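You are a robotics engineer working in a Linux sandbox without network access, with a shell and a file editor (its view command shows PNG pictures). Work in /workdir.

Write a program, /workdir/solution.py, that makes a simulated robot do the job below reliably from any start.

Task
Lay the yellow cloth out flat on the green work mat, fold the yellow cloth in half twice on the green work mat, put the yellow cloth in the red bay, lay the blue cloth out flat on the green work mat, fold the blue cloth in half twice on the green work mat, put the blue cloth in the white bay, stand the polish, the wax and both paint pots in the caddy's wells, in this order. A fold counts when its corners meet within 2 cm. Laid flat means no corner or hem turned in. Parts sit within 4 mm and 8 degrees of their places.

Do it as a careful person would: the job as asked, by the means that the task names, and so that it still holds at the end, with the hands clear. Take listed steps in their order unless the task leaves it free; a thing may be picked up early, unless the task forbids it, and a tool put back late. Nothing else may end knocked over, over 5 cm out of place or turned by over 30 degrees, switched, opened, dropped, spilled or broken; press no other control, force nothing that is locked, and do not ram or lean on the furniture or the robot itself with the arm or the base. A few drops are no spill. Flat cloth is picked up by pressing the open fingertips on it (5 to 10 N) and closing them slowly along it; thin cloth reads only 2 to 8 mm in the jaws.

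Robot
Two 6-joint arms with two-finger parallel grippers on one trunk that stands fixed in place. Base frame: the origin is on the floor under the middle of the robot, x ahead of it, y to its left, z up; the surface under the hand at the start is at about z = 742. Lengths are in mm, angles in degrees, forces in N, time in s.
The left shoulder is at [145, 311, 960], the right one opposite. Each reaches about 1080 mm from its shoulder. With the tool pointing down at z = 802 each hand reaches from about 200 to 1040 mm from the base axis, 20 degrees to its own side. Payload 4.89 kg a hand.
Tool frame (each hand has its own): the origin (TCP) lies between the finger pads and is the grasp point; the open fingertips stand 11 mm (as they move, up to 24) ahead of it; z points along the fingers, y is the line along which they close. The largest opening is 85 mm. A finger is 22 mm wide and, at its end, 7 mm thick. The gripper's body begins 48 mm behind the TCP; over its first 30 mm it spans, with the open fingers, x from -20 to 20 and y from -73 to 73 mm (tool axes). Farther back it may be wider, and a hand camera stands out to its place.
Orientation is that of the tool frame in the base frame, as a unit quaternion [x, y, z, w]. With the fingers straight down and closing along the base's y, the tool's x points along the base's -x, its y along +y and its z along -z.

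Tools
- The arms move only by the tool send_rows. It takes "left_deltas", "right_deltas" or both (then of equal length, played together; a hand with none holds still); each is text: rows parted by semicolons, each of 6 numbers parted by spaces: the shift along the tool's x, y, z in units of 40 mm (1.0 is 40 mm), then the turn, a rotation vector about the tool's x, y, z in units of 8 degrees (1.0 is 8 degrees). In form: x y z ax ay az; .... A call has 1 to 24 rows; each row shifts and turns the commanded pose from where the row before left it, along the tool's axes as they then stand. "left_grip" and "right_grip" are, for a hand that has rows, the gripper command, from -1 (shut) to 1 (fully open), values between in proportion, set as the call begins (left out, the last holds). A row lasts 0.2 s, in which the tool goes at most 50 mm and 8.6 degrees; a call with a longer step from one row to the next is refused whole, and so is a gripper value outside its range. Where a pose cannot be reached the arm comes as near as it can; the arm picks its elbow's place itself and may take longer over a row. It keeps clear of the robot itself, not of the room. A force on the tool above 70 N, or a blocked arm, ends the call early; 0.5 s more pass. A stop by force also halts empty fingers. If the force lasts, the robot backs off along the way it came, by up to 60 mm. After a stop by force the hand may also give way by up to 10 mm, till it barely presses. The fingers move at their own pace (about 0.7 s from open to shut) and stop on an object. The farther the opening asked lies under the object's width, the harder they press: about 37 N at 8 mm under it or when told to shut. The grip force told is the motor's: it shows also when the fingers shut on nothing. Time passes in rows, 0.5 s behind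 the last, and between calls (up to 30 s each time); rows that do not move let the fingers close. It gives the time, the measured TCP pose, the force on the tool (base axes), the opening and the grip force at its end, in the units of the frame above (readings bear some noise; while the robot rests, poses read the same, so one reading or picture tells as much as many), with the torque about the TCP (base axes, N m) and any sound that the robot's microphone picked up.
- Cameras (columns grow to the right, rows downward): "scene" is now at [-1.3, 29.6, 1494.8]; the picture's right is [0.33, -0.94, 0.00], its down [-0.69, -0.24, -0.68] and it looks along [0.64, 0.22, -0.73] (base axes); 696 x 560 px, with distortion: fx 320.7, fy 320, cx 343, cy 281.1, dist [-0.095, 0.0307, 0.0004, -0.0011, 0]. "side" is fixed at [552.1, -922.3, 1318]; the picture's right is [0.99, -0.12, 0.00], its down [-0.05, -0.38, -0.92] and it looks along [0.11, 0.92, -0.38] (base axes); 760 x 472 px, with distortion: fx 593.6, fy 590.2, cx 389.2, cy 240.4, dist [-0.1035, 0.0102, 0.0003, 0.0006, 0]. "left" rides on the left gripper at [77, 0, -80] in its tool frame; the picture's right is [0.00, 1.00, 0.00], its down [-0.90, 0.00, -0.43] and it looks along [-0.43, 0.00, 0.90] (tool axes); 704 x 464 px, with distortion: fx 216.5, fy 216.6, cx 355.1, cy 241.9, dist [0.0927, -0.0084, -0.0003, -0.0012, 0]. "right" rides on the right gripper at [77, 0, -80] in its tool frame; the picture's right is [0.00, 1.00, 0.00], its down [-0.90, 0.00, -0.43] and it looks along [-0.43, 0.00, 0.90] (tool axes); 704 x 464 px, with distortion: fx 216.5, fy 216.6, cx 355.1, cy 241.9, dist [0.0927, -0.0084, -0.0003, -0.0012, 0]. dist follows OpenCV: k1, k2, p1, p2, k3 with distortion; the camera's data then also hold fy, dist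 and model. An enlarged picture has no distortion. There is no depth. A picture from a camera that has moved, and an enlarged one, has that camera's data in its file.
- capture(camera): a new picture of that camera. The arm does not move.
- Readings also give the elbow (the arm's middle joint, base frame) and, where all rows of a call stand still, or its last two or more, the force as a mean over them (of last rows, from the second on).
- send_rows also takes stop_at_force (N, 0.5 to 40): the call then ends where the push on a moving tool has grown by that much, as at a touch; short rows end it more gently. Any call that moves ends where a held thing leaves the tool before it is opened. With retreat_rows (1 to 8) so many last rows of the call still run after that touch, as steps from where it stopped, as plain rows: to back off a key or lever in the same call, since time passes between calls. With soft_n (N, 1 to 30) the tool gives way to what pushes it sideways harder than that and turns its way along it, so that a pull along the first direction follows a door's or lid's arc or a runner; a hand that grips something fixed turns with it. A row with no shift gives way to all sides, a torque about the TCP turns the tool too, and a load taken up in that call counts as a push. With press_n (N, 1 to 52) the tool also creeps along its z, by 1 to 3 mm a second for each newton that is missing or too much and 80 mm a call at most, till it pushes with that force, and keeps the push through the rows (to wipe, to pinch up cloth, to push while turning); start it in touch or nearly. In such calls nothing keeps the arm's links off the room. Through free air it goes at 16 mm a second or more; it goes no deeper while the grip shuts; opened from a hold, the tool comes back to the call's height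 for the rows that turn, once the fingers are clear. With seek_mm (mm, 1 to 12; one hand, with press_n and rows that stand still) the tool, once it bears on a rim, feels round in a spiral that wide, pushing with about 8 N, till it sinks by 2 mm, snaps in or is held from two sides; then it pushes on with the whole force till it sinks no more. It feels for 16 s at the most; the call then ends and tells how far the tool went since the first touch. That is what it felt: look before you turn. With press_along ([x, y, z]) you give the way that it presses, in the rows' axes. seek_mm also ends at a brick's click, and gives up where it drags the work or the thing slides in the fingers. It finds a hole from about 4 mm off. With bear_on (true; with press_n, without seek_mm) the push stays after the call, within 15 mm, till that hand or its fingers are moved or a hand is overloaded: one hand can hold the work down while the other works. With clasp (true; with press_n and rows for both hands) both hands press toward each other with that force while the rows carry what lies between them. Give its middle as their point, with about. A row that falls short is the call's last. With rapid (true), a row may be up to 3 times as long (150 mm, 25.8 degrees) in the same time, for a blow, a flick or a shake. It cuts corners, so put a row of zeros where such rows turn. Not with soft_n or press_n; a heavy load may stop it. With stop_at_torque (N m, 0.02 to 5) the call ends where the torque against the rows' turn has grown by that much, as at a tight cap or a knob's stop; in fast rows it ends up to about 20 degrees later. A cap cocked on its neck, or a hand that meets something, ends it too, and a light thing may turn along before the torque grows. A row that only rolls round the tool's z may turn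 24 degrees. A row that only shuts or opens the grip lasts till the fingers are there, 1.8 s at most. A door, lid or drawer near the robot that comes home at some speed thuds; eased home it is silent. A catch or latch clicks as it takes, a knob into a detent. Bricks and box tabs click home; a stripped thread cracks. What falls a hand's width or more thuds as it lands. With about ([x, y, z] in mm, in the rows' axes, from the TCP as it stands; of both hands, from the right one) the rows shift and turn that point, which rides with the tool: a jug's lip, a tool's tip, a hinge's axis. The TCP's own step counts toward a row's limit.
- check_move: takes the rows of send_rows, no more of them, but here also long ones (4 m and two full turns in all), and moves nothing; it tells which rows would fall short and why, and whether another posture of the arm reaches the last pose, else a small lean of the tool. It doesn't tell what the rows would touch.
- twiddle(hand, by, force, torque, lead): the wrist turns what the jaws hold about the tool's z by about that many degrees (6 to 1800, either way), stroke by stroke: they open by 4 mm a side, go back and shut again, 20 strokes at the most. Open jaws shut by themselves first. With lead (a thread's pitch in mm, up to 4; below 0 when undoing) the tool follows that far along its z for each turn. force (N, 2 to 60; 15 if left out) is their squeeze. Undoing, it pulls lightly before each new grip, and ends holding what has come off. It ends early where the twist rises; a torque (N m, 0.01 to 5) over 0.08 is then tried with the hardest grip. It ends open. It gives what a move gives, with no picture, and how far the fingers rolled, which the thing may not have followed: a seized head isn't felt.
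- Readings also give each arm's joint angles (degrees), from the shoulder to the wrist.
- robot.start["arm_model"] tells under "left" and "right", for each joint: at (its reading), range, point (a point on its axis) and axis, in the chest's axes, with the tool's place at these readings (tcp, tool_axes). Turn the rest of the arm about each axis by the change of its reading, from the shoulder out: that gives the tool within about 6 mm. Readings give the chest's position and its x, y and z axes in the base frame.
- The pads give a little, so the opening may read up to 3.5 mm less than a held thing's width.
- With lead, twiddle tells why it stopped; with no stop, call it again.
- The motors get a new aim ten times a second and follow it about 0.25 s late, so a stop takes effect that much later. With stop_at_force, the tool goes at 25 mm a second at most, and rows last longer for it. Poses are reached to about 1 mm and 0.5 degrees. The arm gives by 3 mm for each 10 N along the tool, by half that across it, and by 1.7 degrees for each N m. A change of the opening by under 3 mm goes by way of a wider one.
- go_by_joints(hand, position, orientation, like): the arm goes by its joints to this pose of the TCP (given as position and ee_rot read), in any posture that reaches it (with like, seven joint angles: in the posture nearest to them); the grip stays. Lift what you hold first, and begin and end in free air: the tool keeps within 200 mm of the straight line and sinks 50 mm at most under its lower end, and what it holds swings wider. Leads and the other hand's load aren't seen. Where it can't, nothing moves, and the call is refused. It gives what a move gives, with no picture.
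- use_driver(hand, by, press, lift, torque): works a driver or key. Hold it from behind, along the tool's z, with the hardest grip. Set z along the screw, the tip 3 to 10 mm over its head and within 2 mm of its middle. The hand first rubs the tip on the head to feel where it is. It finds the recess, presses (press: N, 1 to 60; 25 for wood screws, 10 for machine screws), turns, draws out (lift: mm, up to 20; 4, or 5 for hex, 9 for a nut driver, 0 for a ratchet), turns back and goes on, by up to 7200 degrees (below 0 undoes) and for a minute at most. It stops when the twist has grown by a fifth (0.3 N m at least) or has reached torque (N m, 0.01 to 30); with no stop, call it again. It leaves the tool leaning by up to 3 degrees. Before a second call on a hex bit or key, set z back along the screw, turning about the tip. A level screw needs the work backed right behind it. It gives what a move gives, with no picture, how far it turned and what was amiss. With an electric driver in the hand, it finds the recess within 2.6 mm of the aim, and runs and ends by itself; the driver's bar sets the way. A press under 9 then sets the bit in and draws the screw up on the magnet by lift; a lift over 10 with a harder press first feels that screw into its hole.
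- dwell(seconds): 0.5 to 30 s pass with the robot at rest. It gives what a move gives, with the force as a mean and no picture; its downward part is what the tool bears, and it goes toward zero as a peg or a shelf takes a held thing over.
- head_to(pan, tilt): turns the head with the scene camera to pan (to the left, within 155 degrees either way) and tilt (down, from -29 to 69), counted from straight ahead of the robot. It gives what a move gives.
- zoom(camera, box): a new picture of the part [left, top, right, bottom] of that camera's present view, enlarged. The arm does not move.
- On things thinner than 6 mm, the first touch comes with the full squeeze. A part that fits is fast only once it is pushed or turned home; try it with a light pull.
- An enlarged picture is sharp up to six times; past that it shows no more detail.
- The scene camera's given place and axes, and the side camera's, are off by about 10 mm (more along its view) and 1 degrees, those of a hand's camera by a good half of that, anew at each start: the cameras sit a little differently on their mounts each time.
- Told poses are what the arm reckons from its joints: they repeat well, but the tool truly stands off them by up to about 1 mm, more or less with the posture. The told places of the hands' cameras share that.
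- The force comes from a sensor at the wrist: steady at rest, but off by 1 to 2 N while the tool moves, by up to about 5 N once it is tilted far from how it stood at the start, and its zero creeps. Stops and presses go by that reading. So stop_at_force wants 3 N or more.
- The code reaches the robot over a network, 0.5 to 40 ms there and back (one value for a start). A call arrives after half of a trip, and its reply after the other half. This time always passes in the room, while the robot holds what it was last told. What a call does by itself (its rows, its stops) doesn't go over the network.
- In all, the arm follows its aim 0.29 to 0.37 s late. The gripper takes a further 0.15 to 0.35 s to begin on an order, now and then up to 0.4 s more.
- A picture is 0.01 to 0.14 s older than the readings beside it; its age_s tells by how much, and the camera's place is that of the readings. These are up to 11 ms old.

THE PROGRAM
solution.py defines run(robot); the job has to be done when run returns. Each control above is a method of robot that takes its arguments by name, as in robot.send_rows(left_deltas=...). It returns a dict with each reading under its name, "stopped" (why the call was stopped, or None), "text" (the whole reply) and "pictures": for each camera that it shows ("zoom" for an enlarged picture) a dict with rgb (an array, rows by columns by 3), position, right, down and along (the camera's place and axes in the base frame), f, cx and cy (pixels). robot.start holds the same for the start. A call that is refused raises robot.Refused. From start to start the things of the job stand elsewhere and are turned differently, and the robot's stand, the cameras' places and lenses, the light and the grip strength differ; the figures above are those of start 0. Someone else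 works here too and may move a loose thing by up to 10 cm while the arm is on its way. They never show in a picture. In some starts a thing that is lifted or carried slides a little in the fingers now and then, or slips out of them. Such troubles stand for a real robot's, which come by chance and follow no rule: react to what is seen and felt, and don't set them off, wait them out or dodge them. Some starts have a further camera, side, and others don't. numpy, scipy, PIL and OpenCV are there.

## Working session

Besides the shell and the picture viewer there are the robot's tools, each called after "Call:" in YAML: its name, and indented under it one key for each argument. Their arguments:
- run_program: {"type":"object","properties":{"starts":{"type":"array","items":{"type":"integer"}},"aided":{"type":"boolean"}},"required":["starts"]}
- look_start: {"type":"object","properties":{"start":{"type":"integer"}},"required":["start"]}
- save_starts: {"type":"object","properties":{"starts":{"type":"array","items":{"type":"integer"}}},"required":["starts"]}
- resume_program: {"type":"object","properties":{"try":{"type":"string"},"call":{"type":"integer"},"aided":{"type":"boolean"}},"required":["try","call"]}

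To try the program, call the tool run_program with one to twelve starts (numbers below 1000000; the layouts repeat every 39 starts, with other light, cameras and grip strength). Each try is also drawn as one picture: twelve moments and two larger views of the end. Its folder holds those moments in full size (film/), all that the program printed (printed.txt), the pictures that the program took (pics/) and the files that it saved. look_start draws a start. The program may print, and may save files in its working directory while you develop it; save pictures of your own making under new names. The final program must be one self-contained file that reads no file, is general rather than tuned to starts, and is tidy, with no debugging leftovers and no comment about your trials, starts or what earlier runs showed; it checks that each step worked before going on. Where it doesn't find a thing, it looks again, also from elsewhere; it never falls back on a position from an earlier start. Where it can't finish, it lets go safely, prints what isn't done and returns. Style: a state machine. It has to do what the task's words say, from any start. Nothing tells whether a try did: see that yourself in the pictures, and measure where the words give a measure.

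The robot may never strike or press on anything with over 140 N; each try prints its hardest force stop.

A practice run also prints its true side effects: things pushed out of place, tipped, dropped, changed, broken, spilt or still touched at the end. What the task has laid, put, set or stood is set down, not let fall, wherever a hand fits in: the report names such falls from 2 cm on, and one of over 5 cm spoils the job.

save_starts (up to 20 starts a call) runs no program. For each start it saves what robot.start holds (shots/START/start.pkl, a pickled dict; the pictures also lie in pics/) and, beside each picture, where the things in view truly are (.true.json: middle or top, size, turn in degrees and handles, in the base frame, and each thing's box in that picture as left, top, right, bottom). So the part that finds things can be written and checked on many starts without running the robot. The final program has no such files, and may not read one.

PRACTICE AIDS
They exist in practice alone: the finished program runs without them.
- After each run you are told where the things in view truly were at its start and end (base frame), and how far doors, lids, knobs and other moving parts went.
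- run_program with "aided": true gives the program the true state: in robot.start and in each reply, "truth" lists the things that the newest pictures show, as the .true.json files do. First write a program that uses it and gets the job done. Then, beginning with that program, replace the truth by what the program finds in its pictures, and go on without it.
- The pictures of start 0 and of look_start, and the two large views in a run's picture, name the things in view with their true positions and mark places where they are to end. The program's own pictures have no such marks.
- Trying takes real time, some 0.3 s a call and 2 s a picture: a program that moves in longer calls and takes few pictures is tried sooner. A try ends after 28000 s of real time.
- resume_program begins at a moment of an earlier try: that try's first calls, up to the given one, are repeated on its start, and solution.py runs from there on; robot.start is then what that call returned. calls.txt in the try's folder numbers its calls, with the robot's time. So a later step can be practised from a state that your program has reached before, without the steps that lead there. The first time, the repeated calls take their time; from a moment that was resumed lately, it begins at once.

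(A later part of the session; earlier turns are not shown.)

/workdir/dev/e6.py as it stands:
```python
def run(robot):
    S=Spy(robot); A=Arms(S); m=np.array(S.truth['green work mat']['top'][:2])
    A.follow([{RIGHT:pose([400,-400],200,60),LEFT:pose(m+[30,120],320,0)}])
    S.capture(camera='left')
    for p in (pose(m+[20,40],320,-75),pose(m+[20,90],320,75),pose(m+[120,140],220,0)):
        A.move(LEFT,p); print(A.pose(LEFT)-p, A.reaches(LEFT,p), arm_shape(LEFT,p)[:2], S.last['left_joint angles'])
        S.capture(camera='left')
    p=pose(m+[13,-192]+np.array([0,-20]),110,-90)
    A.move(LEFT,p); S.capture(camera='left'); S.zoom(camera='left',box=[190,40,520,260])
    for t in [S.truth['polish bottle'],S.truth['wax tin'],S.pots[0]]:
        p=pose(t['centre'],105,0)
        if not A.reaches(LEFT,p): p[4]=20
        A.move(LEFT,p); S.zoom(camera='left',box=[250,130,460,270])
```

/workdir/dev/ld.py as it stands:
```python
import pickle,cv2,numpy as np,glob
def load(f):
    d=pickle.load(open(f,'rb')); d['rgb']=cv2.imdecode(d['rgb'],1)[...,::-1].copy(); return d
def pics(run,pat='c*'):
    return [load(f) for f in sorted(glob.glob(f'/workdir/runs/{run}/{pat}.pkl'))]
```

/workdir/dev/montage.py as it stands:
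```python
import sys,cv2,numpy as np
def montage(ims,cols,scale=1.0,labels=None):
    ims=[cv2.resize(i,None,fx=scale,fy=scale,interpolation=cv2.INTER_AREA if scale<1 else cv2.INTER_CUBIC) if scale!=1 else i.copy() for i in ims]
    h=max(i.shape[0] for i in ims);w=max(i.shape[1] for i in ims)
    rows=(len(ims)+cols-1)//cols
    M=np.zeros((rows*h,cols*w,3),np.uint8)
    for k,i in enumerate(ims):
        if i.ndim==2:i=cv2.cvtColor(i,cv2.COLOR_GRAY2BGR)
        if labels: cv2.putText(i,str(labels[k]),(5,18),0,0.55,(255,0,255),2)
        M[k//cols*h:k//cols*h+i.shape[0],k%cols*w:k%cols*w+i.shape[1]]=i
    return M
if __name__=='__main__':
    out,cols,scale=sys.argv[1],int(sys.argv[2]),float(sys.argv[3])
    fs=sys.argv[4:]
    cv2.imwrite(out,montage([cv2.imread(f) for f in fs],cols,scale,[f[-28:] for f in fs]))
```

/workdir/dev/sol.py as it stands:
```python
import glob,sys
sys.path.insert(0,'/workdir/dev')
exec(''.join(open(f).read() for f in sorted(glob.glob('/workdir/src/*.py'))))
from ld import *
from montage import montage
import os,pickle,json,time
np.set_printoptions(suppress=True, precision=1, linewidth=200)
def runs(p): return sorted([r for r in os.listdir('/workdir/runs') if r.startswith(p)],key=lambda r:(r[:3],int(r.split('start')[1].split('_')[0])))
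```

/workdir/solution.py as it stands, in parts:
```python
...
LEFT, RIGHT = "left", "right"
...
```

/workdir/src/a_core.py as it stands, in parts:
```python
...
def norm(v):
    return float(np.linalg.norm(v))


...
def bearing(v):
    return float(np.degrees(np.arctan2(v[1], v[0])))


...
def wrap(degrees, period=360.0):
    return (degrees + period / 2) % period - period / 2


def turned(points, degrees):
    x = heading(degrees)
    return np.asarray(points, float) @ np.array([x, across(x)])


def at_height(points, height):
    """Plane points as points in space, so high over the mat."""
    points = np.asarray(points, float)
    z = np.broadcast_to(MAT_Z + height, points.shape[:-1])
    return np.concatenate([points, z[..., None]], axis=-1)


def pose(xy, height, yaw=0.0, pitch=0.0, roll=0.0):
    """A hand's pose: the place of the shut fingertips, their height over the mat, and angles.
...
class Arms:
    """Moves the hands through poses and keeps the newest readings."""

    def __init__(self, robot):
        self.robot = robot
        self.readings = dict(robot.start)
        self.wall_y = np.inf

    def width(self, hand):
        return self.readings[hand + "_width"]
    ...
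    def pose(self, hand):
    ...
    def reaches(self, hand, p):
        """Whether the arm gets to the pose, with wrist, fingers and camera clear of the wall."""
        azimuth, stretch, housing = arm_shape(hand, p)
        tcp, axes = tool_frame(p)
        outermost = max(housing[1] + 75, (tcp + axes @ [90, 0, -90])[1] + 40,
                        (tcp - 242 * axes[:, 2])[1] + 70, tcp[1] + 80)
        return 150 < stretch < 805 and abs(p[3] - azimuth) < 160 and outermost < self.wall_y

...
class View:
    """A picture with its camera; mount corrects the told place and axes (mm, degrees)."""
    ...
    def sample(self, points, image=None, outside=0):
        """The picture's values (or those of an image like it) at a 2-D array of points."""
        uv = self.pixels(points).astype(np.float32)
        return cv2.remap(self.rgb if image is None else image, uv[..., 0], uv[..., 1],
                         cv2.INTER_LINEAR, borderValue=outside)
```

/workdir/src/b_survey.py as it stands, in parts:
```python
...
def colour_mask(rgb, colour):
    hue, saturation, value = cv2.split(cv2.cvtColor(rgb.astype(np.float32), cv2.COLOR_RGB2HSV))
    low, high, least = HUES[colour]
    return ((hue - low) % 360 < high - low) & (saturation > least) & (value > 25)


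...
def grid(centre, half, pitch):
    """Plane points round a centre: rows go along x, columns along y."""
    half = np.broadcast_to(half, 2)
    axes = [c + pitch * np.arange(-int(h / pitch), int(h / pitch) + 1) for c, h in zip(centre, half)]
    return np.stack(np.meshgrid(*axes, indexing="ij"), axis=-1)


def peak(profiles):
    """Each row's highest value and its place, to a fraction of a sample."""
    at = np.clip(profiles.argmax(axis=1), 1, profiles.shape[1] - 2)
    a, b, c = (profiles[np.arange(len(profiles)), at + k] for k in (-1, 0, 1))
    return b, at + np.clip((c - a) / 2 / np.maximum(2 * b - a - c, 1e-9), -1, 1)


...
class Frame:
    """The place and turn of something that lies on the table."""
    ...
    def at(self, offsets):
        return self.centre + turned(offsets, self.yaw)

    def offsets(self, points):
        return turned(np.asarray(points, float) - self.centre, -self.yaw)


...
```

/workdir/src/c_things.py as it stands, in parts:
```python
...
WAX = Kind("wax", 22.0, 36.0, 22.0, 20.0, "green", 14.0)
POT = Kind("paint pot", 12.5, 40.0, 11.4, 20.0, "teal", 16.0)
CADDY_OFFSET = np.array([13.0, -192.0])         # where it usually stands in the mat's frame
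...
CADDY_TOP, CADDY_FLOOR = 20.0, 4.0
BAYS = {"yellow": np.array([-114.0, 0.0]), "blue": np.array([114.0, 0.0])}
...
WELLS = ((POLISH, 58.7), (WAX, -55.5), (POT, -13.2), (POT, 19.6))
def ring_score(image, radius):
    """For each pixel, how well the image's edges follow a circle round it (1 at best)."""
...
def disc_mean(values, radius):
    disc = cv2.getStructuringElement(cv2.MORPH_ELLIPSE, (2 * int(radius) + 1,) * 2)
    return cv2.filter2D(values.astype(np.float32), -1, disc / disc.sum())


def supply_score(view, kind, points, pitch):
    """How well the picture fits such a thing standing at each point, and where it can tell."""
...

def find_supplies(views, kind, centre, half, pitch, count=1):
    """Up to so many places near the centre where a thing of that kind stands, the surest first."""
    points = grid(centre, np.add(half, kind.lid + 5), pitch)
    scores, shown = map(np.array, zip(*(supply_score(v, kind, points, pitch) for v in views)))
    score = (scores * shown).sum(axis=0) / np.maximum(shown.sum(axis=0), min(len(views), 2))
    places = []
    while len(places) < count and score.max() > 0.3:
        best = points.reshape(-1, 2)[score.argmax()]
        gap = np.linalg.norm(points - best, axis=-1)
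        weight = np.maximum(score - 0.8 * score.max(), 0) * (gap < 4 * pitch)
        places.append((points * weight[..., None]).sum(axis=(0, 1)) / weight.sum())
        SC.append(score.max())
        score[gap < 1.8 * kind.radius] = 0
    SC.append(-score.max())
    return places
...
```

View /tmp/m.png

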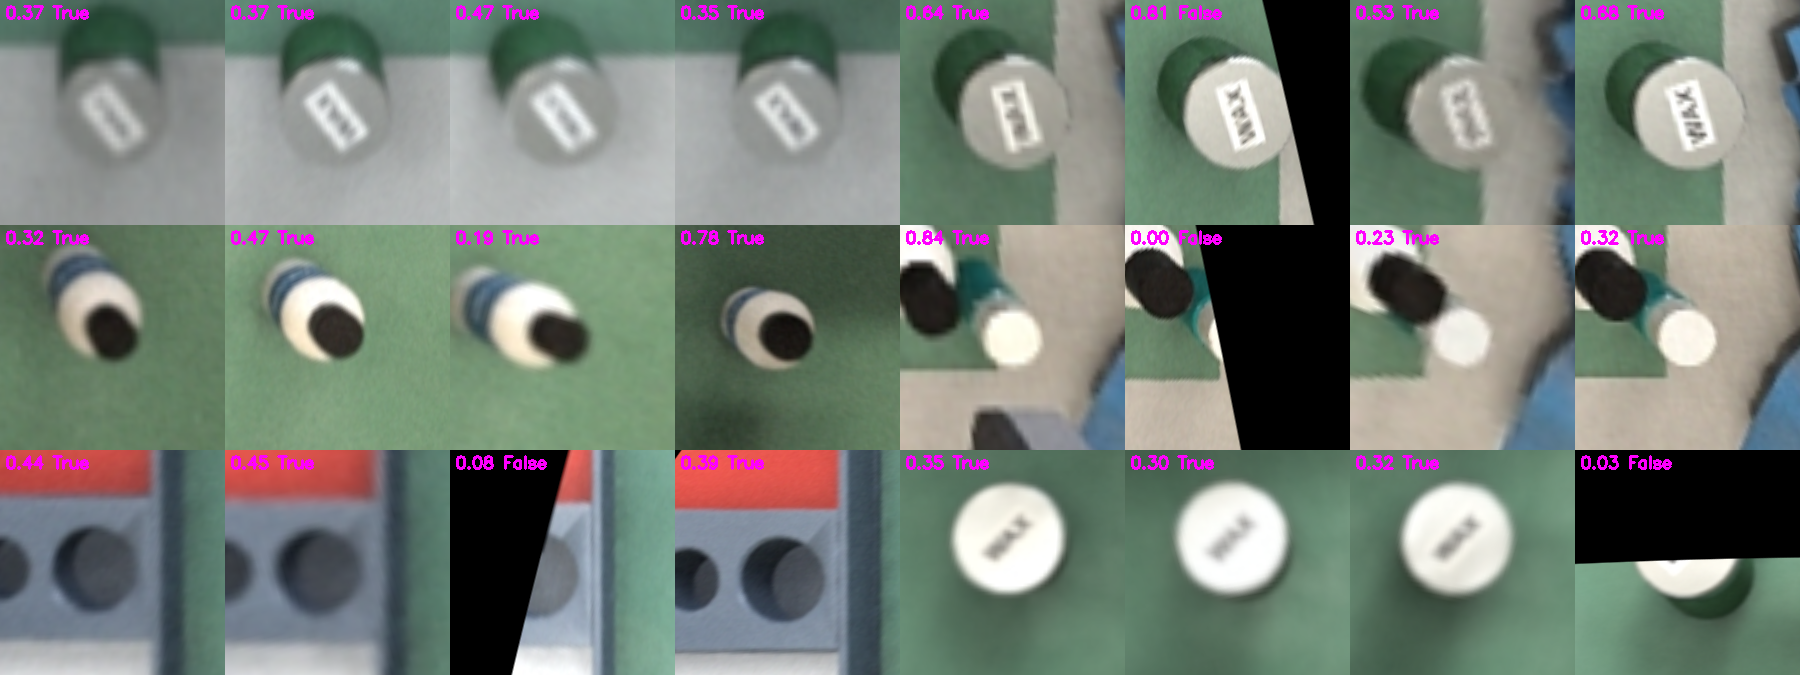

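```bash
cd /workdir && ls runs/00[5-9]*/pics | head -80; cat dev/lib1.py | head -120
```

```text
runs/005_start34/pics:
000_left.json
000_left.png
000_right.json
000_right.png
000_scene.json
000_scene.png
000_side.json
000_side.png
006_zoom.json
006_zoom.png
009_zoom.json
009_zoom.png
015_zoom.json
015_zoom.png
020_zoom.json
020_zoom.png
023_zoom.json
023_zoom.png
029_zoom.json
029_zoom.png
034_zoom.json
034_zoom.png
037_zoom.json
037_zoom.png
043_zoom.json
043_zoom.png
048_zoom.json
048_zoom.png
051_zoom.json
051_zoom.png
057_zoom.json
057_zoom.png

runs/005_start38/pics:
000_left.json
000_left.png
000_right.json
000_right.png
000_scene.json
000_scene.png
000_side.json
000_side.png
006_zoom.json
006_zoom.png
009_zoom.json
009_zoom.png
015_zoom.json
015_zoom.png
020_zoom.json
020_zoom.png
024_zoom.json
024_zoom.png
031_zoom.json
031_zoom.png
036_zoom.json
036_zoom.png
038_zoom.json
038_zoom.png
044_zoom.json
044_zoom.png
049_zoom.json
049_zoom.png
052_zoom.json
052_zoom.png
058_zoom.json
058_zoom.png

runs/005_start6/pics:
000_left.json
000_left.png
000_right.json
000_right.png
000_scene.json
000_scene.png
000_side.json
000_side.png
006_zoom.json
006_zoom.png
009_zoom.json
import time, os, json, pickle
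import numpy as np, cv2
from scipy.spatial.transform import Rotation as Rot
np.set_printoptions(suppress=True,precision=1,linewidth=200)
DOWN=np.diag([-1.,1.,-1.])
def rz(d): return Rot.from_euler('z',d,degrees=True).as_matrix()
def ry(d): return Rot.from_euler('y',d,degrees=True).as_matrix()
def rx(d): return Rot.from_euler('x',d,degrees=True).as_matrix()
def ori(yaw=0,pitch=0,roll=0): return rz(yaw)@ry(-pitch)@rx(roll)@DOWN
def ang(v): return np.degrees(np.arctan2(v[1],v[0]))
def unit(v): v=np.array(v,float); return v/np.linalg.norm(v)
def wrap(a,p=360): return (a+p/2)%p-p/2
def tip(w): return np.interp(w,[0,12,25,40,60,85],[24.1,24.3,23.9,22.6,19.2,11])
Z=742
HANDS=('left','right')
class Bot:
    def __init__(s,robot):
        s.r=robot; s.last=dict(robot.start); s.n=0; s.truth={}; s.calls=0
        s.upd(robot.start); s.calls=0
        if 'left_position' not in s.last: s.upd(robot.dwell(seconds=0.5))
        s.cmd={h:(s.pos(h),s.rot(h)) for h in HANDS}
    def upd(s,rep):
        s.last.update(rep); s.calls+=1
        for t in rep.get('truth') or []: s.truth[t['name']]=t
        return rep
    def pos(s,h): return np.array(s.last[h+'_position'],float)
    def rot(s,h): return Rot.from_quat(s.last[h+'_ee_rot']).as_matrix()
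    def go(s,wps,grip=None,step=45,turn=8,**kw):
        """wps: list of dict hand->(p,R), optional 'step','n'"""
        hs=[h for h in HANDS if any(h in w for w in wps)]
        cur={h:s.cmd[h] for h in hs}; rows={h:[] for h in hs}; poses={h:[] for h in hs}
        for w in wps:
            seg={};n=w.get('n',1)
            for h in hs:
                p,R=cur[h]; q,Q=w.get(h,(None,None)); q=p if q is None else np.array(q,float); Q=R if Q is None else Q
                rv=Rot.from_matrix(R.T@Q).as_rotvec(); seg[h]=(q-p,rv)
                n=max(n,int(np.ceil(np.linalg.norm(q-p)/w.get('step',step))),int(np.ceil(np.degrees(np.linalg.norm(rv))/turn)))
            for h in hs:
                p,R=cur[h]; d,rv=seg[h]
                for i in range(n):
                    rows[h].append(np.r_[R.T@d/n/40,np.degrees(rv)/n/8]); R=R@Rot.from_rotvec(rv/n).as_matrix(); p=p+d/n; poses[h].append((p,R))
                cur[h]=(p,R)
        N=len(rows[hs[0]])
        for i in range(0,N,24):
            a={}
            for h in hs:
                a[h+'_deltas']='; '.join(' '.join(f'{v:.4f}' for v in r) for r in rows[h][i:i+24])
                if grip is not None: a[h+'_grip']=float(np.clip(grip/42.5-1,-1,1))
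            rep=s.upd(s.r.send_rows(**a,**kw))
            for h in hs:
                s.cmd[h]=poses[h][min(N,i+24)-1]
                if rep['stopped'] or 'press_n' in kw:
                    s.cmd[h]=(s.pos(h)-np.array([0,0,0.3*s.last[h+'_wrist_force'][2]]),s.rot(h) if 'press_n' not in kw else s.cmd[h][1])
                elif np.linalg.norm(s.pos(h)-s.cmd[h][0])>2.5:
                    if np.linalg.norm(s.pos(h)-s.cmd[h][0])>6: print('  short',h,s.pos(h),s.cmd[h][0],[l for l in rep['text'].split('\n') if not l.startswith(('left_','right_','chest','head','time')) and 'joints allow' not in l])
                    s.cmd[h]=(s.pos(h),s.cmd[h][1])
            if rep['stopped']:
                if 'as was asked' not in rep['stopped']: print('  stopped:',rep['stopped'])
                break
        return rep
    def move(s,h,wps,**kw): return s.go([{h:w[:2],**({'step':w[2]} if len(w)>2 else {})} for w in wps],**kw)
    def grip(s,hs,w,n=1,**kw): return s.go([{**{h:(None,None) for h in ([hs] if isinstance(hs,str) else hs)},'n':n}],grip=w,**kw)
    def st(s,h,tag=''):
        L=s.last; print(tag,'call',s.calls,'t',L['time_s'],h,s.pos(h),'F',L[h+'_wrist_force'],'w',L[h+'_width'],'gf',L[h+'_grip_force'])
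    def save(s,pic,name):
        s.n+=1
        pic=dict(pic); pic['truth']=dict(s.truth); pic['call']=s.calls
        pic['poses']={h:(s.pos(h),s.rot(h),s.last[h+'_width']) for h in HANDS}
        pickle.dump(pic,open(f'p{s.n:03d}_{name}.pkl','wb'))
        return pic
    def cap(s,c,name=''): return s.save(s.upd(s.r.capture(camera=c))['pictures'][c],c+name)
    def zoom(s,c,box,name=''): return s.save(s.upd(s.r.zoom(camera=c,box=[int(b) for b in box]))['pictures']['zoom'],'z'+c+name)
    def thing(s,n): return s.truth[n]
def pinch(b,h,xy,yaw,w=36,z=Z,f=7):
    b.move(h,[([xy[0],xy[1],z+100],ori(yaw)),([xy[0],xy[1],z+tip(w)+6],None,25)],grip=w)
    b.grip(h,None,4,press_n=f)
    b.grip(h,0,3,press_n=f); b.st(h,'shut')
def cl(b,n='yellow cloth',tag=''):
    t=b.thing(n); print('   ',tag,'call',b.calls,np.array(t['own_corners']).astype(int).tolist(),t['lies_open'],t['top_z']); return np.array(t['own_corners'])
def top(b,c,name='',H=380,half=190,h='left'):
    R=ori(0,0); p=np.array([c[0]-25,c[1],Z+H])-R@np.array([77,0,-80])
    b.move(h,[(p,R)],grip=85)
    r=216*half/H*1.15
    return b.zoom(h,[355-r*1.5,150-r,355+r*1.5,150+r],name)

def pinch2(b,G,w=36,z=Z,f=7):
    b.go([{h:([g[0],g[1],z+100],ori(y)) for h,(g,y) in G.items()},{**{h:([g[0],g[1],z+tip(w)+6],None) for h,(g,y) in G.items()},'step':25}],grip=w)
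    b.grip(list(G),None,4,press_n=f)
    for h in G: b.st(h,'press')
    b.grip(list(G),0,3,press_n=f)
    for h in G: b.st(h,'shut')
import numpy as np,cv2
def project(p,P):
    P=np.asarray(P,float)-p['position']; x=P@p['right'];y=P@p['down'];z=P@p['along'];x=x/z;y=y/z
    if 'dist' in p:
        k1,k2,p1,p2,k3=p['dist'];r=x*x+y*y;k=1+k1*r+k2*r*r+k3*r**3
        x,y=x*k+2*p1*x*y+p2*(r+2*x*x),y*k+p1*(r+2*y*y)+2*p2*x*y
    return np.stack([x*p['f']+p['cx'],y*p.get('fy',p['f'])+p['cy']],-1)
def ortho(p,c,half,z,s=1.0):
    # rows: x, cols: y
    hx,hy=(half,half) if np.isscalar(half) else half
    X,Y=np.meshgrid(np.arange(-hx,hx,s)+c[0],np.arange(-hy,hy,s)+c[1],indexing='ij')
    uv=project(p,np.stack([X,Y,np.full_like(X,z)],-1)).astype(np.float32)
    return cv2.remap(np.ascontiguousarray(p['rgb'][...,::-1]),uv[...,0],uv[...,1],cv2.INTER_CUBIC)
def campose(b,h):
    R=b.rot(h); a=np.radians(25.5)
    return dict(position=b.pos(h)+R@[77,0,-80],right=R@[0,1,0],down=R@[-np.cos(a),0,-np.sin(a)],along=R@[-np.sin(a),0,np.cos(a)],f=216.5,cx=355,cy=242,dist=[0.0927,-0.0084,0,0,0])
def closeup(b,h,P,half=40,name=''):
    c=campose(b,h); u=project(c,P); r=max(20,216*half/((np.array(P)-c['position'])@c['along']))
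    return b.zoom(h,[max(0,u[0]-1.5*r),max(0,u[1]-r),min(704,u[0]+1.5*r),min(464,u[1]+r)],name)
```

```bash
cd /workdir && python3 dev/montage.py /tmp/m.png 3 0.9 runs/005_start34/pics/0{15,29,43,57}_zoom.png runs/005_start38/pics/0{15,44}_zoom.png $(ls runs/007_start6/pics/*zoom.png | tail -1) $(ls runs/008_start6/pics/*zoom.png | tail -2)
```

```text
(no output)
```

View /tmp/m.png

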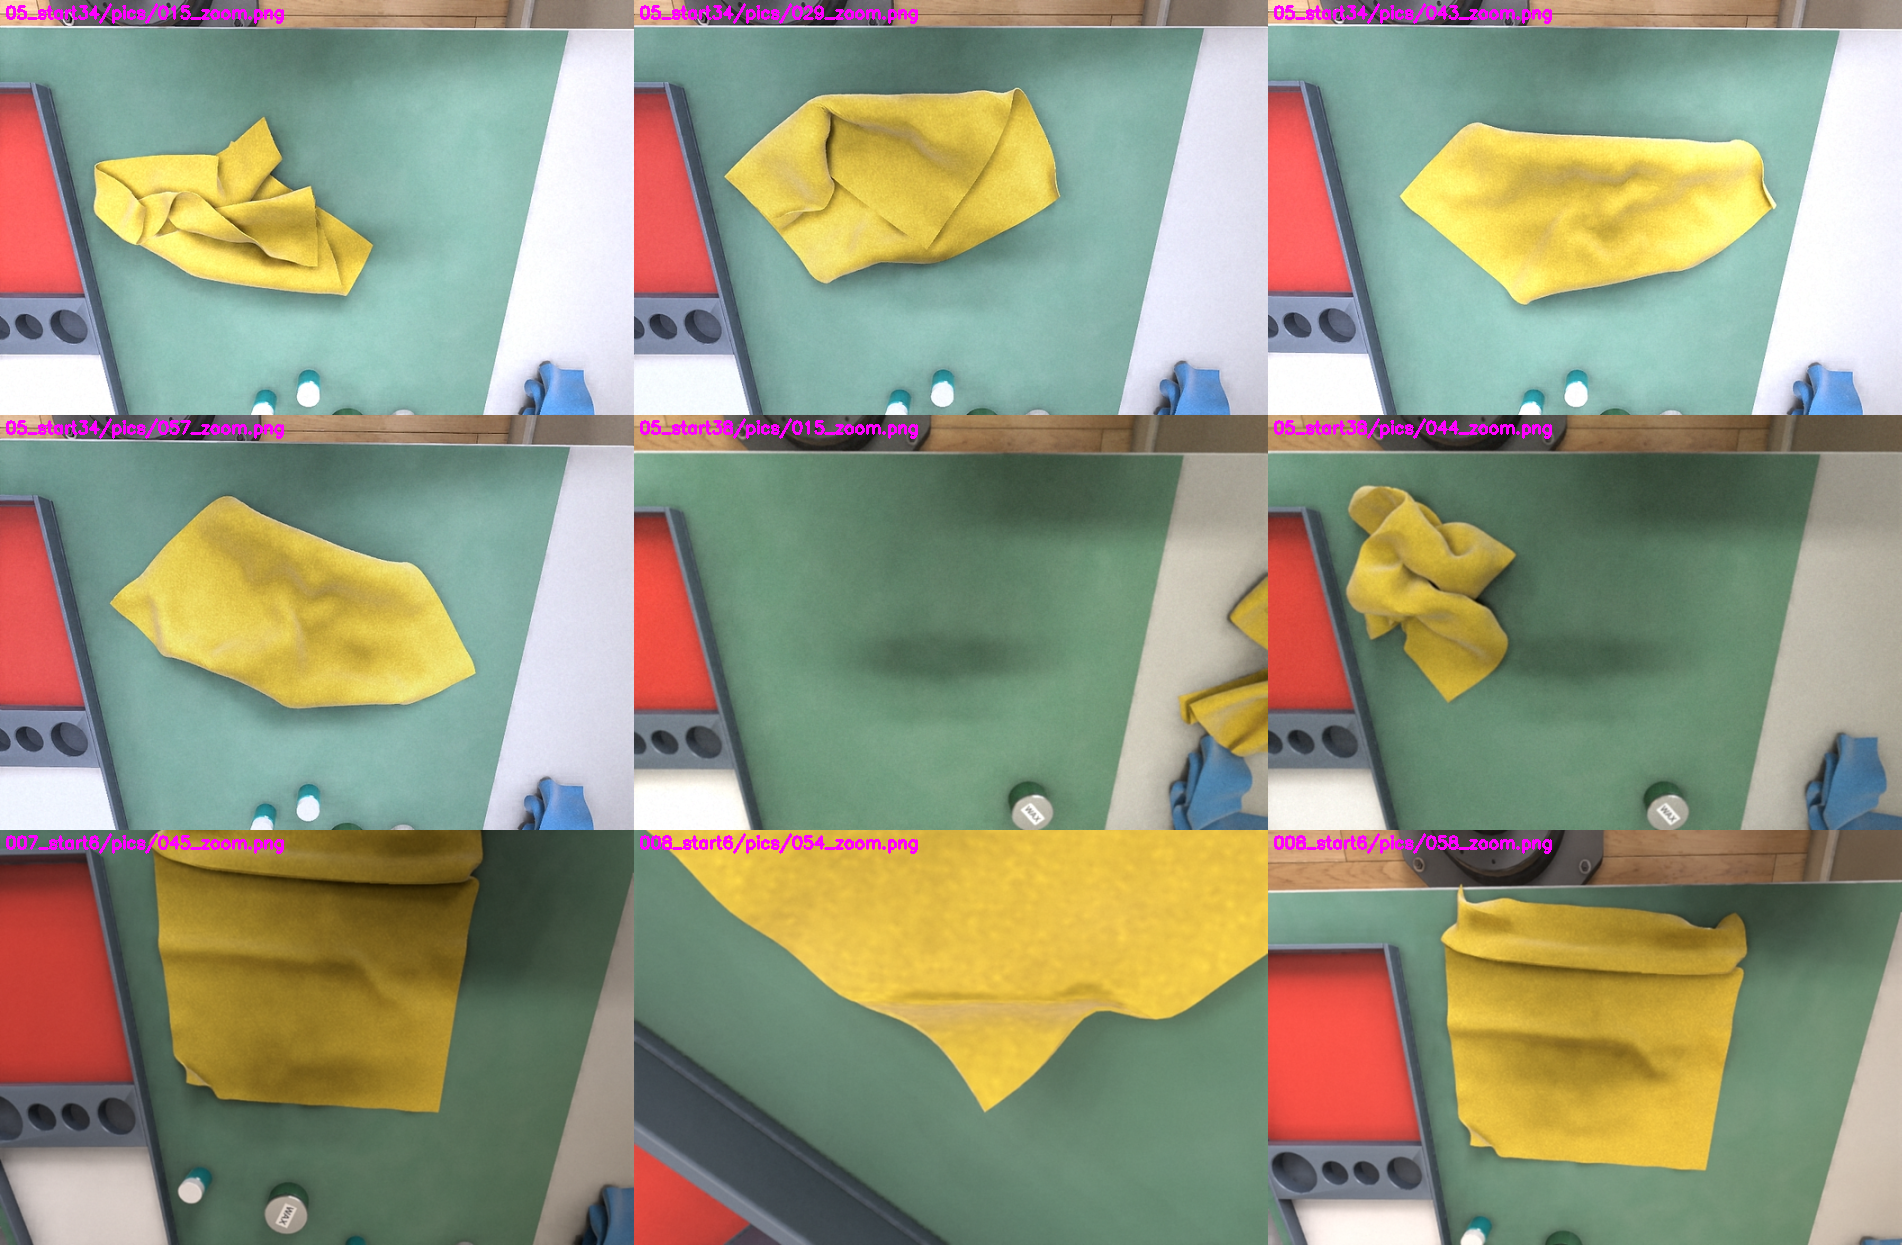

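```bash
cd /workdir && cat >> dev/sol.py <<'E'
def truth0(n):
    T={};pots=[]
    for f in glob.glob(f'/workdir/shots/{n%39}/pics/*.true.json'):
        J=json.load(open(f)); J=J if isinstance(J,list) else J.get('things',J)
        for t in J:
            T[t['name']]=t
            if t['name']=='paint pot' and t['centre'] not in [p['centre'] for p in pots]: pots.append(t)
    T['pots']=pots
    return T
E
python3 - <<'E'
exec(open('/workdir/dev/sol.py').read())
class R: start={}
A=Arms(R); ims=[];lab=[]
M=[(n,np.array(truth0(n)['green work mat']['top'][:2])) for n in range(39)]
M.sort(key=lambda a:norm(a[1]-[60,-420]))
for n,m in M:
    A.wall_y=m[1]+545
    g=grid(m+[30,130],(300,330),12); im=np.zeros(g.shape[:2]+(3,),np.uint8)
    for i in range(g.shape[0]):
        for j in range(g.shape[1]):
            q=g[i,j]
            for h,ch,b in((LEFT,2,[60,420]),(RIGHT,0,[60,-420])):
                az=bearing(q-b)
                ok=lambda pt:all(A.reaches(h,pose(q,z,az,pt)) for z in (0,280))
                im[i,j,ch]=255 if ok(0) else 130 if ok(30) or ok(-30) else 0
    im=cv2.resize(im,None,fx=4,fy=4,interpolation=0)
    P=lambda o:(int((o[1]-130+330)/3),int((o[0]-30+306)/3))
    cv2.rectangle(im,P([-227,-104]),P([227,309]),(0,255,0))
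    ims.append(cv2.copyMakeBorder(im,20,2,2,2,0)); lab.append(f'{n} {m.astype(int)}')
cv2.imwrite('/tmp/m.png',montage(ims,8,1,lab))
E
```

```text
(no output)
```

View /tmp/m.png

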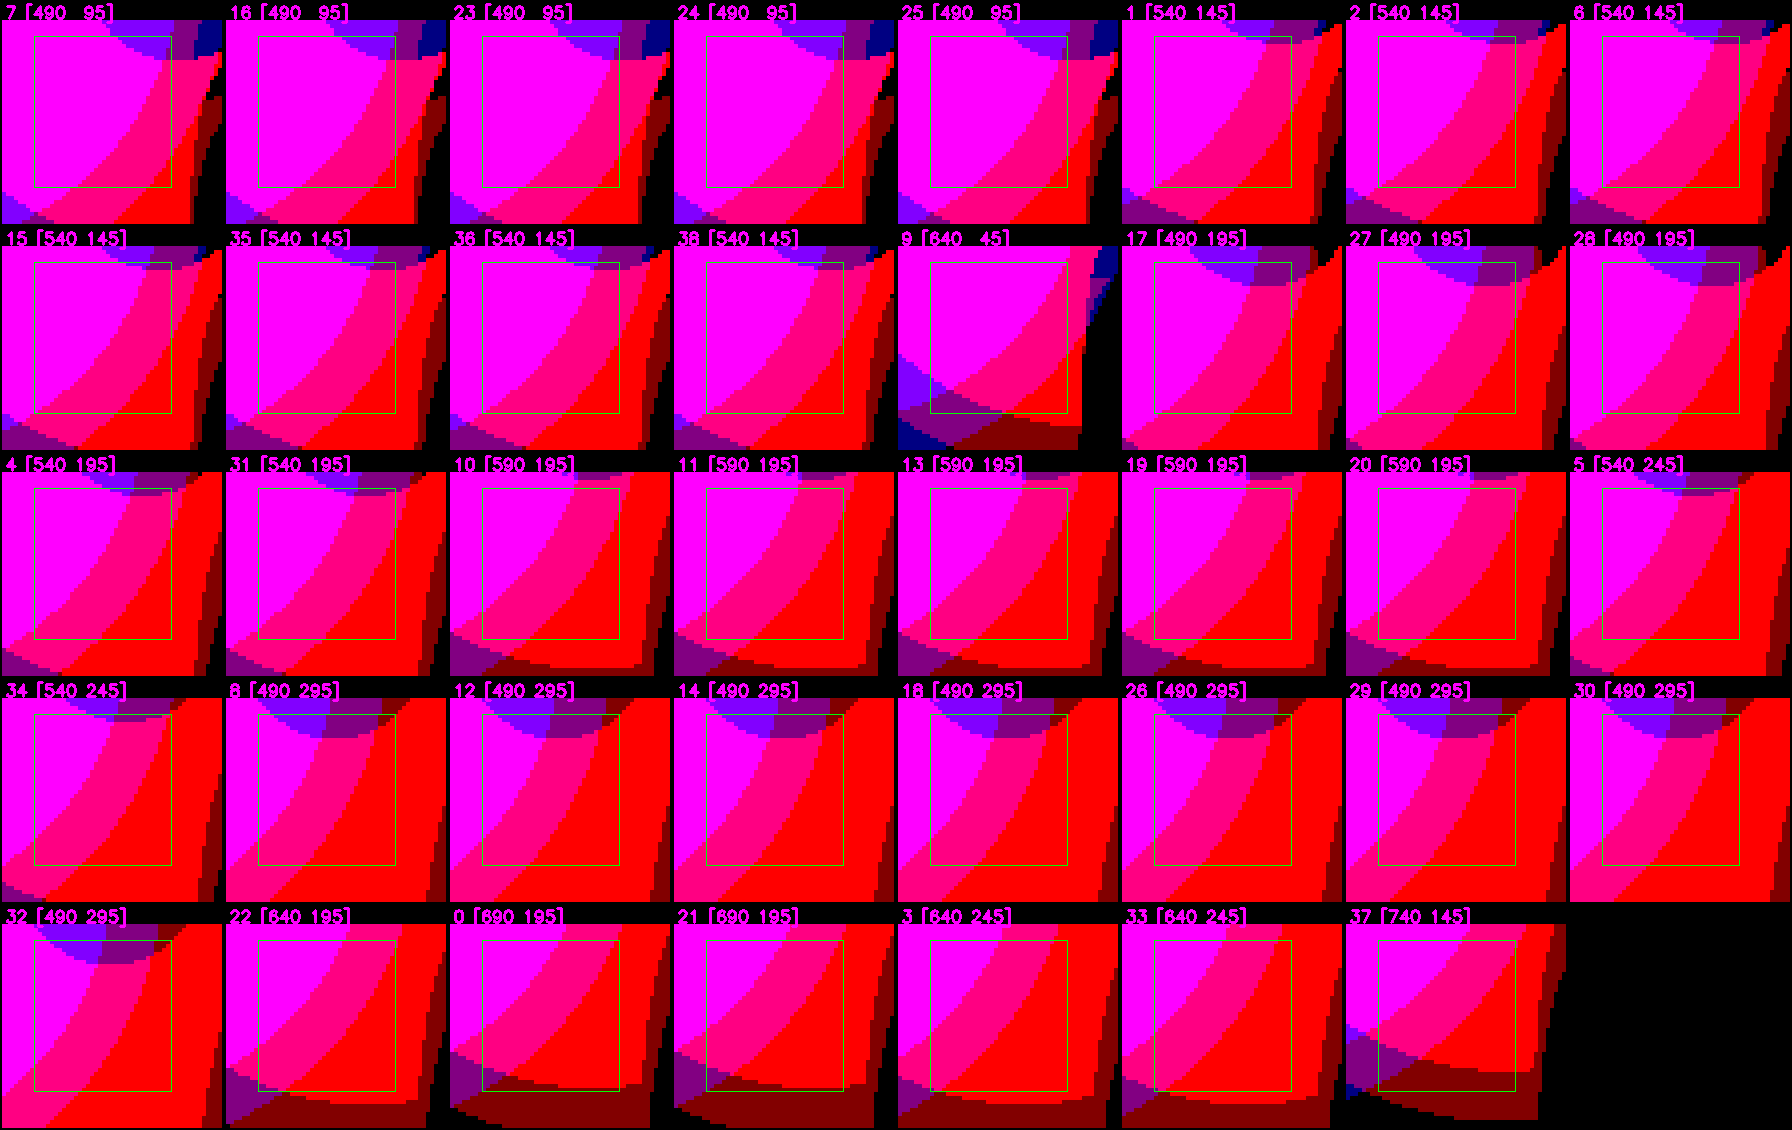

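```bash
cd /workdir && python3 - <<'E'
exec(open('/workdir/dev/sol.py').read())
for r in runs('010'):
    T0=truth0(int(r.split('start')[1]))
    for f in sorted(glob.glob(f'runs/{r}/c*.pkl')):
        d=pickle.load(open(f,'rb'))
        for k,t in d['truth'].items():
            if k!='paint pot' and 'centre' in t and k in T0 and norm(np.subtract(t['centre'],T0[k]['centre']))>3:
                print(r,f[-16:],k,T0[k]['centre'],t['centre'],d['readings']['left_position']); T0[k]=t
        for t in d['pots']:
            if min(norm(np.subtract(t['centre'],p['centre'])) for p in T0['pots'])>3: print(r,f[-16:],'pot',t['centre'],[p['centre'] for p in T0['pots']],d['readings']['left_position']); T0['pots'].append(t)
gaps=[]
for n in range(39):
    T=truth0(n); it=[T[k] for k in('polish bottle','wax tin') if k in T]+T['pots']; m=np.array(T['green work mat']['top'][:2])
    g=min((norm(np.subtract(a['centre'][:2],b['centre'][:2]))-a['size'][0]/2-b['size'][0]/2,a['name'],b['name']) for a,b in itertools.combinations(it,2))
    gaps.append((round(g[0]),n,g[1][:3],g[2][:3],len(it),round(min(t['centre'][1]-t['size'][0]/2 for t in it)-m[1]+104)))
print(sorted(gaps)[:12]); print(sorted(g[-1] for g in gaps)[:8])
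E
```

```text
[(26, 9, 'pol', 'wax', 4, 24), (26, 18, 'pol', 'pai', 4, 58), (27, 34, 'pol', 'wax', 4, 150), (33, 31, 'pol', 'pai', 4, 231), (33, 36, 'pol', 'pai', 4, 21), (35, 35, 'wax', 'pai', 4, 96), (36, 16, 'pol', 'wax', 4, 62), (38, 5, 'pai', 'pai', 4, 118), (38, 21, 'wax', 'pai', 4, 142), (38, 29, 'pol', 'pai', 4, 32), (42, 14, 'pol', 'pai', 4, 118), (43, 19, 'wax', 'pai', 4, 50)]
[21, 24, 26, 32, 32, 34, 35, 38]
```

```bash
cd /workdir && python3 - <<'E'
s=open('/workdir/src/c_things.py').read()
i=s.index('def find_supplies')
s=s[:i]+'''def summit(score, points, pitch):
    """The place of a score's highest hill."""
    near = np.linalg.norm(points - points.reshape(-1, 2)[score.argmax()], axis=-1) < 4 * pitch
    weight = np.maximum(score - 0.8 * score.max(), 0) * near
    return (points * weight[..., None]).sum(axis=(0, 1)) / weight.sum()


def find_supply(views, kind, centre, half, pitch, taken=()):
    """Where near the centre a thing of that kind stands, outside the taken (place, radius) discs."""
    points = grid(centre, np.add(half, kind.lid + 5), pitch)
    scores, shown = map(np.array, zip(*(supply_score(v, kind, points, pitch) for v in views)))
    score = (scores * shown).sum(axis=0) / np.maximum(shown.sum(axis=0), min(len(views), 2))
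    for place, radius in taken:
        score[np.linalg.norm(points - place, axis=-1) < radius + 0.6 * kind.radius] = 0
    SC.append(score.max())
    return summit(score, points, pitch) if score.max() > 0.25 else None


def find_well(view, kind, near, half):
    """The mouth of the empty well for that kind."""
    pitch = 0.5
    points = grid(near, half + kind.radius + 5, pitch)
    score = ring_score(view.sample(at_height(points, CADDY_TOP)), (kind.radius + 1) / pitch)
    score[np.linalg.norm(points - near, axis=-1) > half] = 0
    SC.append(score.max())
    return summit(score, points, pitch) if score.max() > 0.2 else None


def find_caddy(view, near):
    """The frame of the caddy with its wells empty: roughly by the red bay, then by the wells."""
    points = grid(near.at(BAYS["yellow"]), 220, 2.0)
    red = colour_mask(view.sample(at_height(points, CADDY_TOP / 2)), "red")
    red = cv2.morphologyEx(red.astype(np.uint8), cv2.MORPH_OPEN, np.ones((3, 3))) > 0
    bay = largest_patch(disc_mean(red, 25) > 0.01) & red
    if bay.sum() < 300:
        return None
    centre, _, angle = cv2.minAreaRect(points[bay].astype(np.float32))
    yaw = near.yaw + wrap(angle - near.yaw, 90)
    rough = Frame(centre - turned(BAYS["yellow"], yaw), yaw)
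    wells = [find_well(view, kind, rough.at([0, y]), 15) for kind, y in WELLS[:2]]
    if wells[0] is None or wells[1] is None:
        return None
    yaw = bearing(wells[0] - wells[1]) - 90
    caddy = Frame(wells[0] - turned([0, WELLS[0][1]], yaw), yaw)
    return caddy if norm(caddy.at([0, WELLS[1][1]]) - wells[1]) < 4 else None
SC=[]
'''
open('/workdir/src/c_things.py','w').write(s)
s=open('/workdir/src/b_survey.py').read()
s=s.replace('''def peak(profiles)''','''def largest_patch(mask):
    count, labels, stats, _ = cv2.connectedComponentsWithStats(mask.astype(np.uint8))
    return labels == 1 + stats[1:, cv2.CC_STAT_AREA].argmax() if count > 1 else labels > 0


def peak(profiles)''')
open('/workdir/src/b_survey.py','w').write(s)
E
python3 - <<'E'
exec(open('/workdir/dev/sol.py').read())
C=pickle.load(open('/tmp/cal.pkl','rb'))
for r in runs('010'):
    P=pics(r,'c*left'); Z=pics(r,'c*zoom'); mo,c,yaw=C[r]; mat=Frame(c,yaw); out=[]
    tc=P[5]['truth']['polishing caddy']['centre'][:2]
    for p in (P[1],P[2],P[5]):
        SC.clear(); f=find_caddy(View(p,mo),Frame(mat.at(CADDY_OFFSET),yaw)); out.append(None if f is None else f'{f.centre-tc} {f.yaw:.1f} {np.round(np.array(SC)*100)}')
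    SC.clear(); w=[find_well(View(Z[0] if k is not WAX else P[5],mo),k,f.at([0,y]),8) for k,y in WELLS]
    print(r[9:],*out,f.offsets(w).ravel(),np.round(np.array(SC)*100),end=' ')
    SC.clear(); pos=np.array(Z[3]['readings']['left_position'][:2])
    for z,k,t in ((Z[2],WAX,Z[2]['truth']['wax tin']),(Z[3],POT,min(Z[3]['pots'],key=lambda t:norm(t['centre'][:2]-pos)))):
        print(find_supply([View(z,mo)],k,t['centre'][:2],20,0.7)-t['centre'][:2],end='')
    print(np.round(np.array(SC)*100))
print(Z[0]['along'],P[5]['along'])
E
```

```text
0 [-0.6  0.3] -0.1 [71. 67.] [-1.1 -0.1] -0.1 [65. 53.] [-1.6 -0.2] -0.1 [77. 83.] [  0.2  58.3   0.  -55.9   0.3 -13.6   0.3  19.3] [80. 83. 88. 90.] [-0.8 -2.8][-1.4 -2. ][70. 73.]
2 [-1.2  1.6] -0.0 [71. 68.] [-2.6  1.8] 0.0 [61. 51.] [-2.7  0.6] -0.4 [86. 81.] [  0.1  58.5   0.  -56.2   0.1 -13.7  -0.1  19.1] [86. 81. 88. 90.] [-1.8 -2.8][-2.3 -2.4][72. 75.]
3 [-0.1  1.9] 0.1 [83. 78.] [-0.1  1.7] 0.1 [83. 68.] [0.2 1.3] -0.1 [79. 84.] [ -0.   58.3  -0.  -56.2  -0.  -13.9  -0.1  18.9] [82. 83. 87. 89.] [-0.3  0.1][-1.1 -0.7][74. 81.]
5 [-1.3  0.8] -0.0 [78. 74.] [-2.  1.] -0.3 [75. 63.] [-2.1  0.1] -0.0 [78. 85.] [  0.1  58.5  -0.  -55.9   0.3 -13.3   0.3  19.5] [78. 85. 88. 90.] [-1.2 -2.8][-1.4 -3.1][61. 77.]
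7 [0.4 3.1] -0.1 [73. 64.] [-0.3  2.2] -0.3 [64. 50.] [-0.7  0.8] -0.1 [92. 82.] [  0.3  58.3   0.  -56.4   0.3 -14.    0.2  18.8] [91. 82. 88. 90.] [ 2.  -0.1][0.4 0.4][67. 72.]
8 [-1.3  2.9] 0.1 [75. 71.] [-1.7  3. ] -0.2 [67. 56.] [-1.8  2.3] 0.2 [75. 81.] [  0.4  58.8  -0.  -55.4   0.6 -13.2   0.6  19.6] [82. 81. 87. 90.] [-2.3  1. ][-2.1  0.3][69. 71.]
9 [-0.6  2.2] -0.0 [78. 71.] [-0.8  2.2] -0.0 [71. 58.] [-0.7  0.4] -0.1 [91. 84.] [  0.3  58.4   0.  -56.2   0.2 -14.    0.   18.7] [91. 84. 88. 90.] [-1.  -0.4][-0.7 -0.8][75. 73.]
12 [0.1 2.1] 0.0 [69. 65.] [-0.6  1.7] 0.0 [60. 47.] [-1.  -0.1] -0.3 [69. 77.] [  0.1  58.7   0.  -55.7   0.3 -13.4   0.3  19.5] [79. 77. 87. 90.] [ 0.1 -0.5][-0.1 -0.6][71. 69.]
23 [0.3 2.4] -0.1 [70. 63.] [-1.3  1.5] -0.4 [64. 54.] [-1.9  0.8] -0.2 [91. 81.] [  0.3  58.4   0.  -56.1   0.3 -13.7   0.2  19. ] [90. 81. 88. 90.] [ 1.4 -2.1][ 1.1 -1. ][79. 78.]
30 [1.3 3.6] 0.2 [79. 76.] [0.9 3.7] 0.1 [78. 70.] [0.9 2.3] 0.3 [75. 83.] [  0.5  58.5  -0.  -56.    0.3 -13.7   0.5  19.2] [80. 84. 87. 90.] [0.2 1. ][0.3 1. ][72. 70.]
31 [-0.9  2.5] -0.1 [80. 80.] [-1.5  1.9] -0.2 [74. 72.] [-2.1  0.8] -0.3 [80. 84.] [  0.4  58.4  -0.  -56.1   0.2 -13.6   0.2  19.2] [83. 85. 88. 90.] [-1.3 -0.7][-1.3 -0.2][71. 75.]
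37 [-0.8  2.1] 0.0 [80. 79.] [-1.   1.5] 0.1 [77. 73.] [-0.7  0.2] -0.1 [76. 84.] [  0.1  58.5  -0.  -56.2   0.2 -13.7   0.2  19.1] [78. 84. 88. 90.] [-0.7 -0.8][-1.3 -0.1][64. 74.]
[ 0.  -0.4 -0.9] [ 0.  -0.4 -0.9]
```

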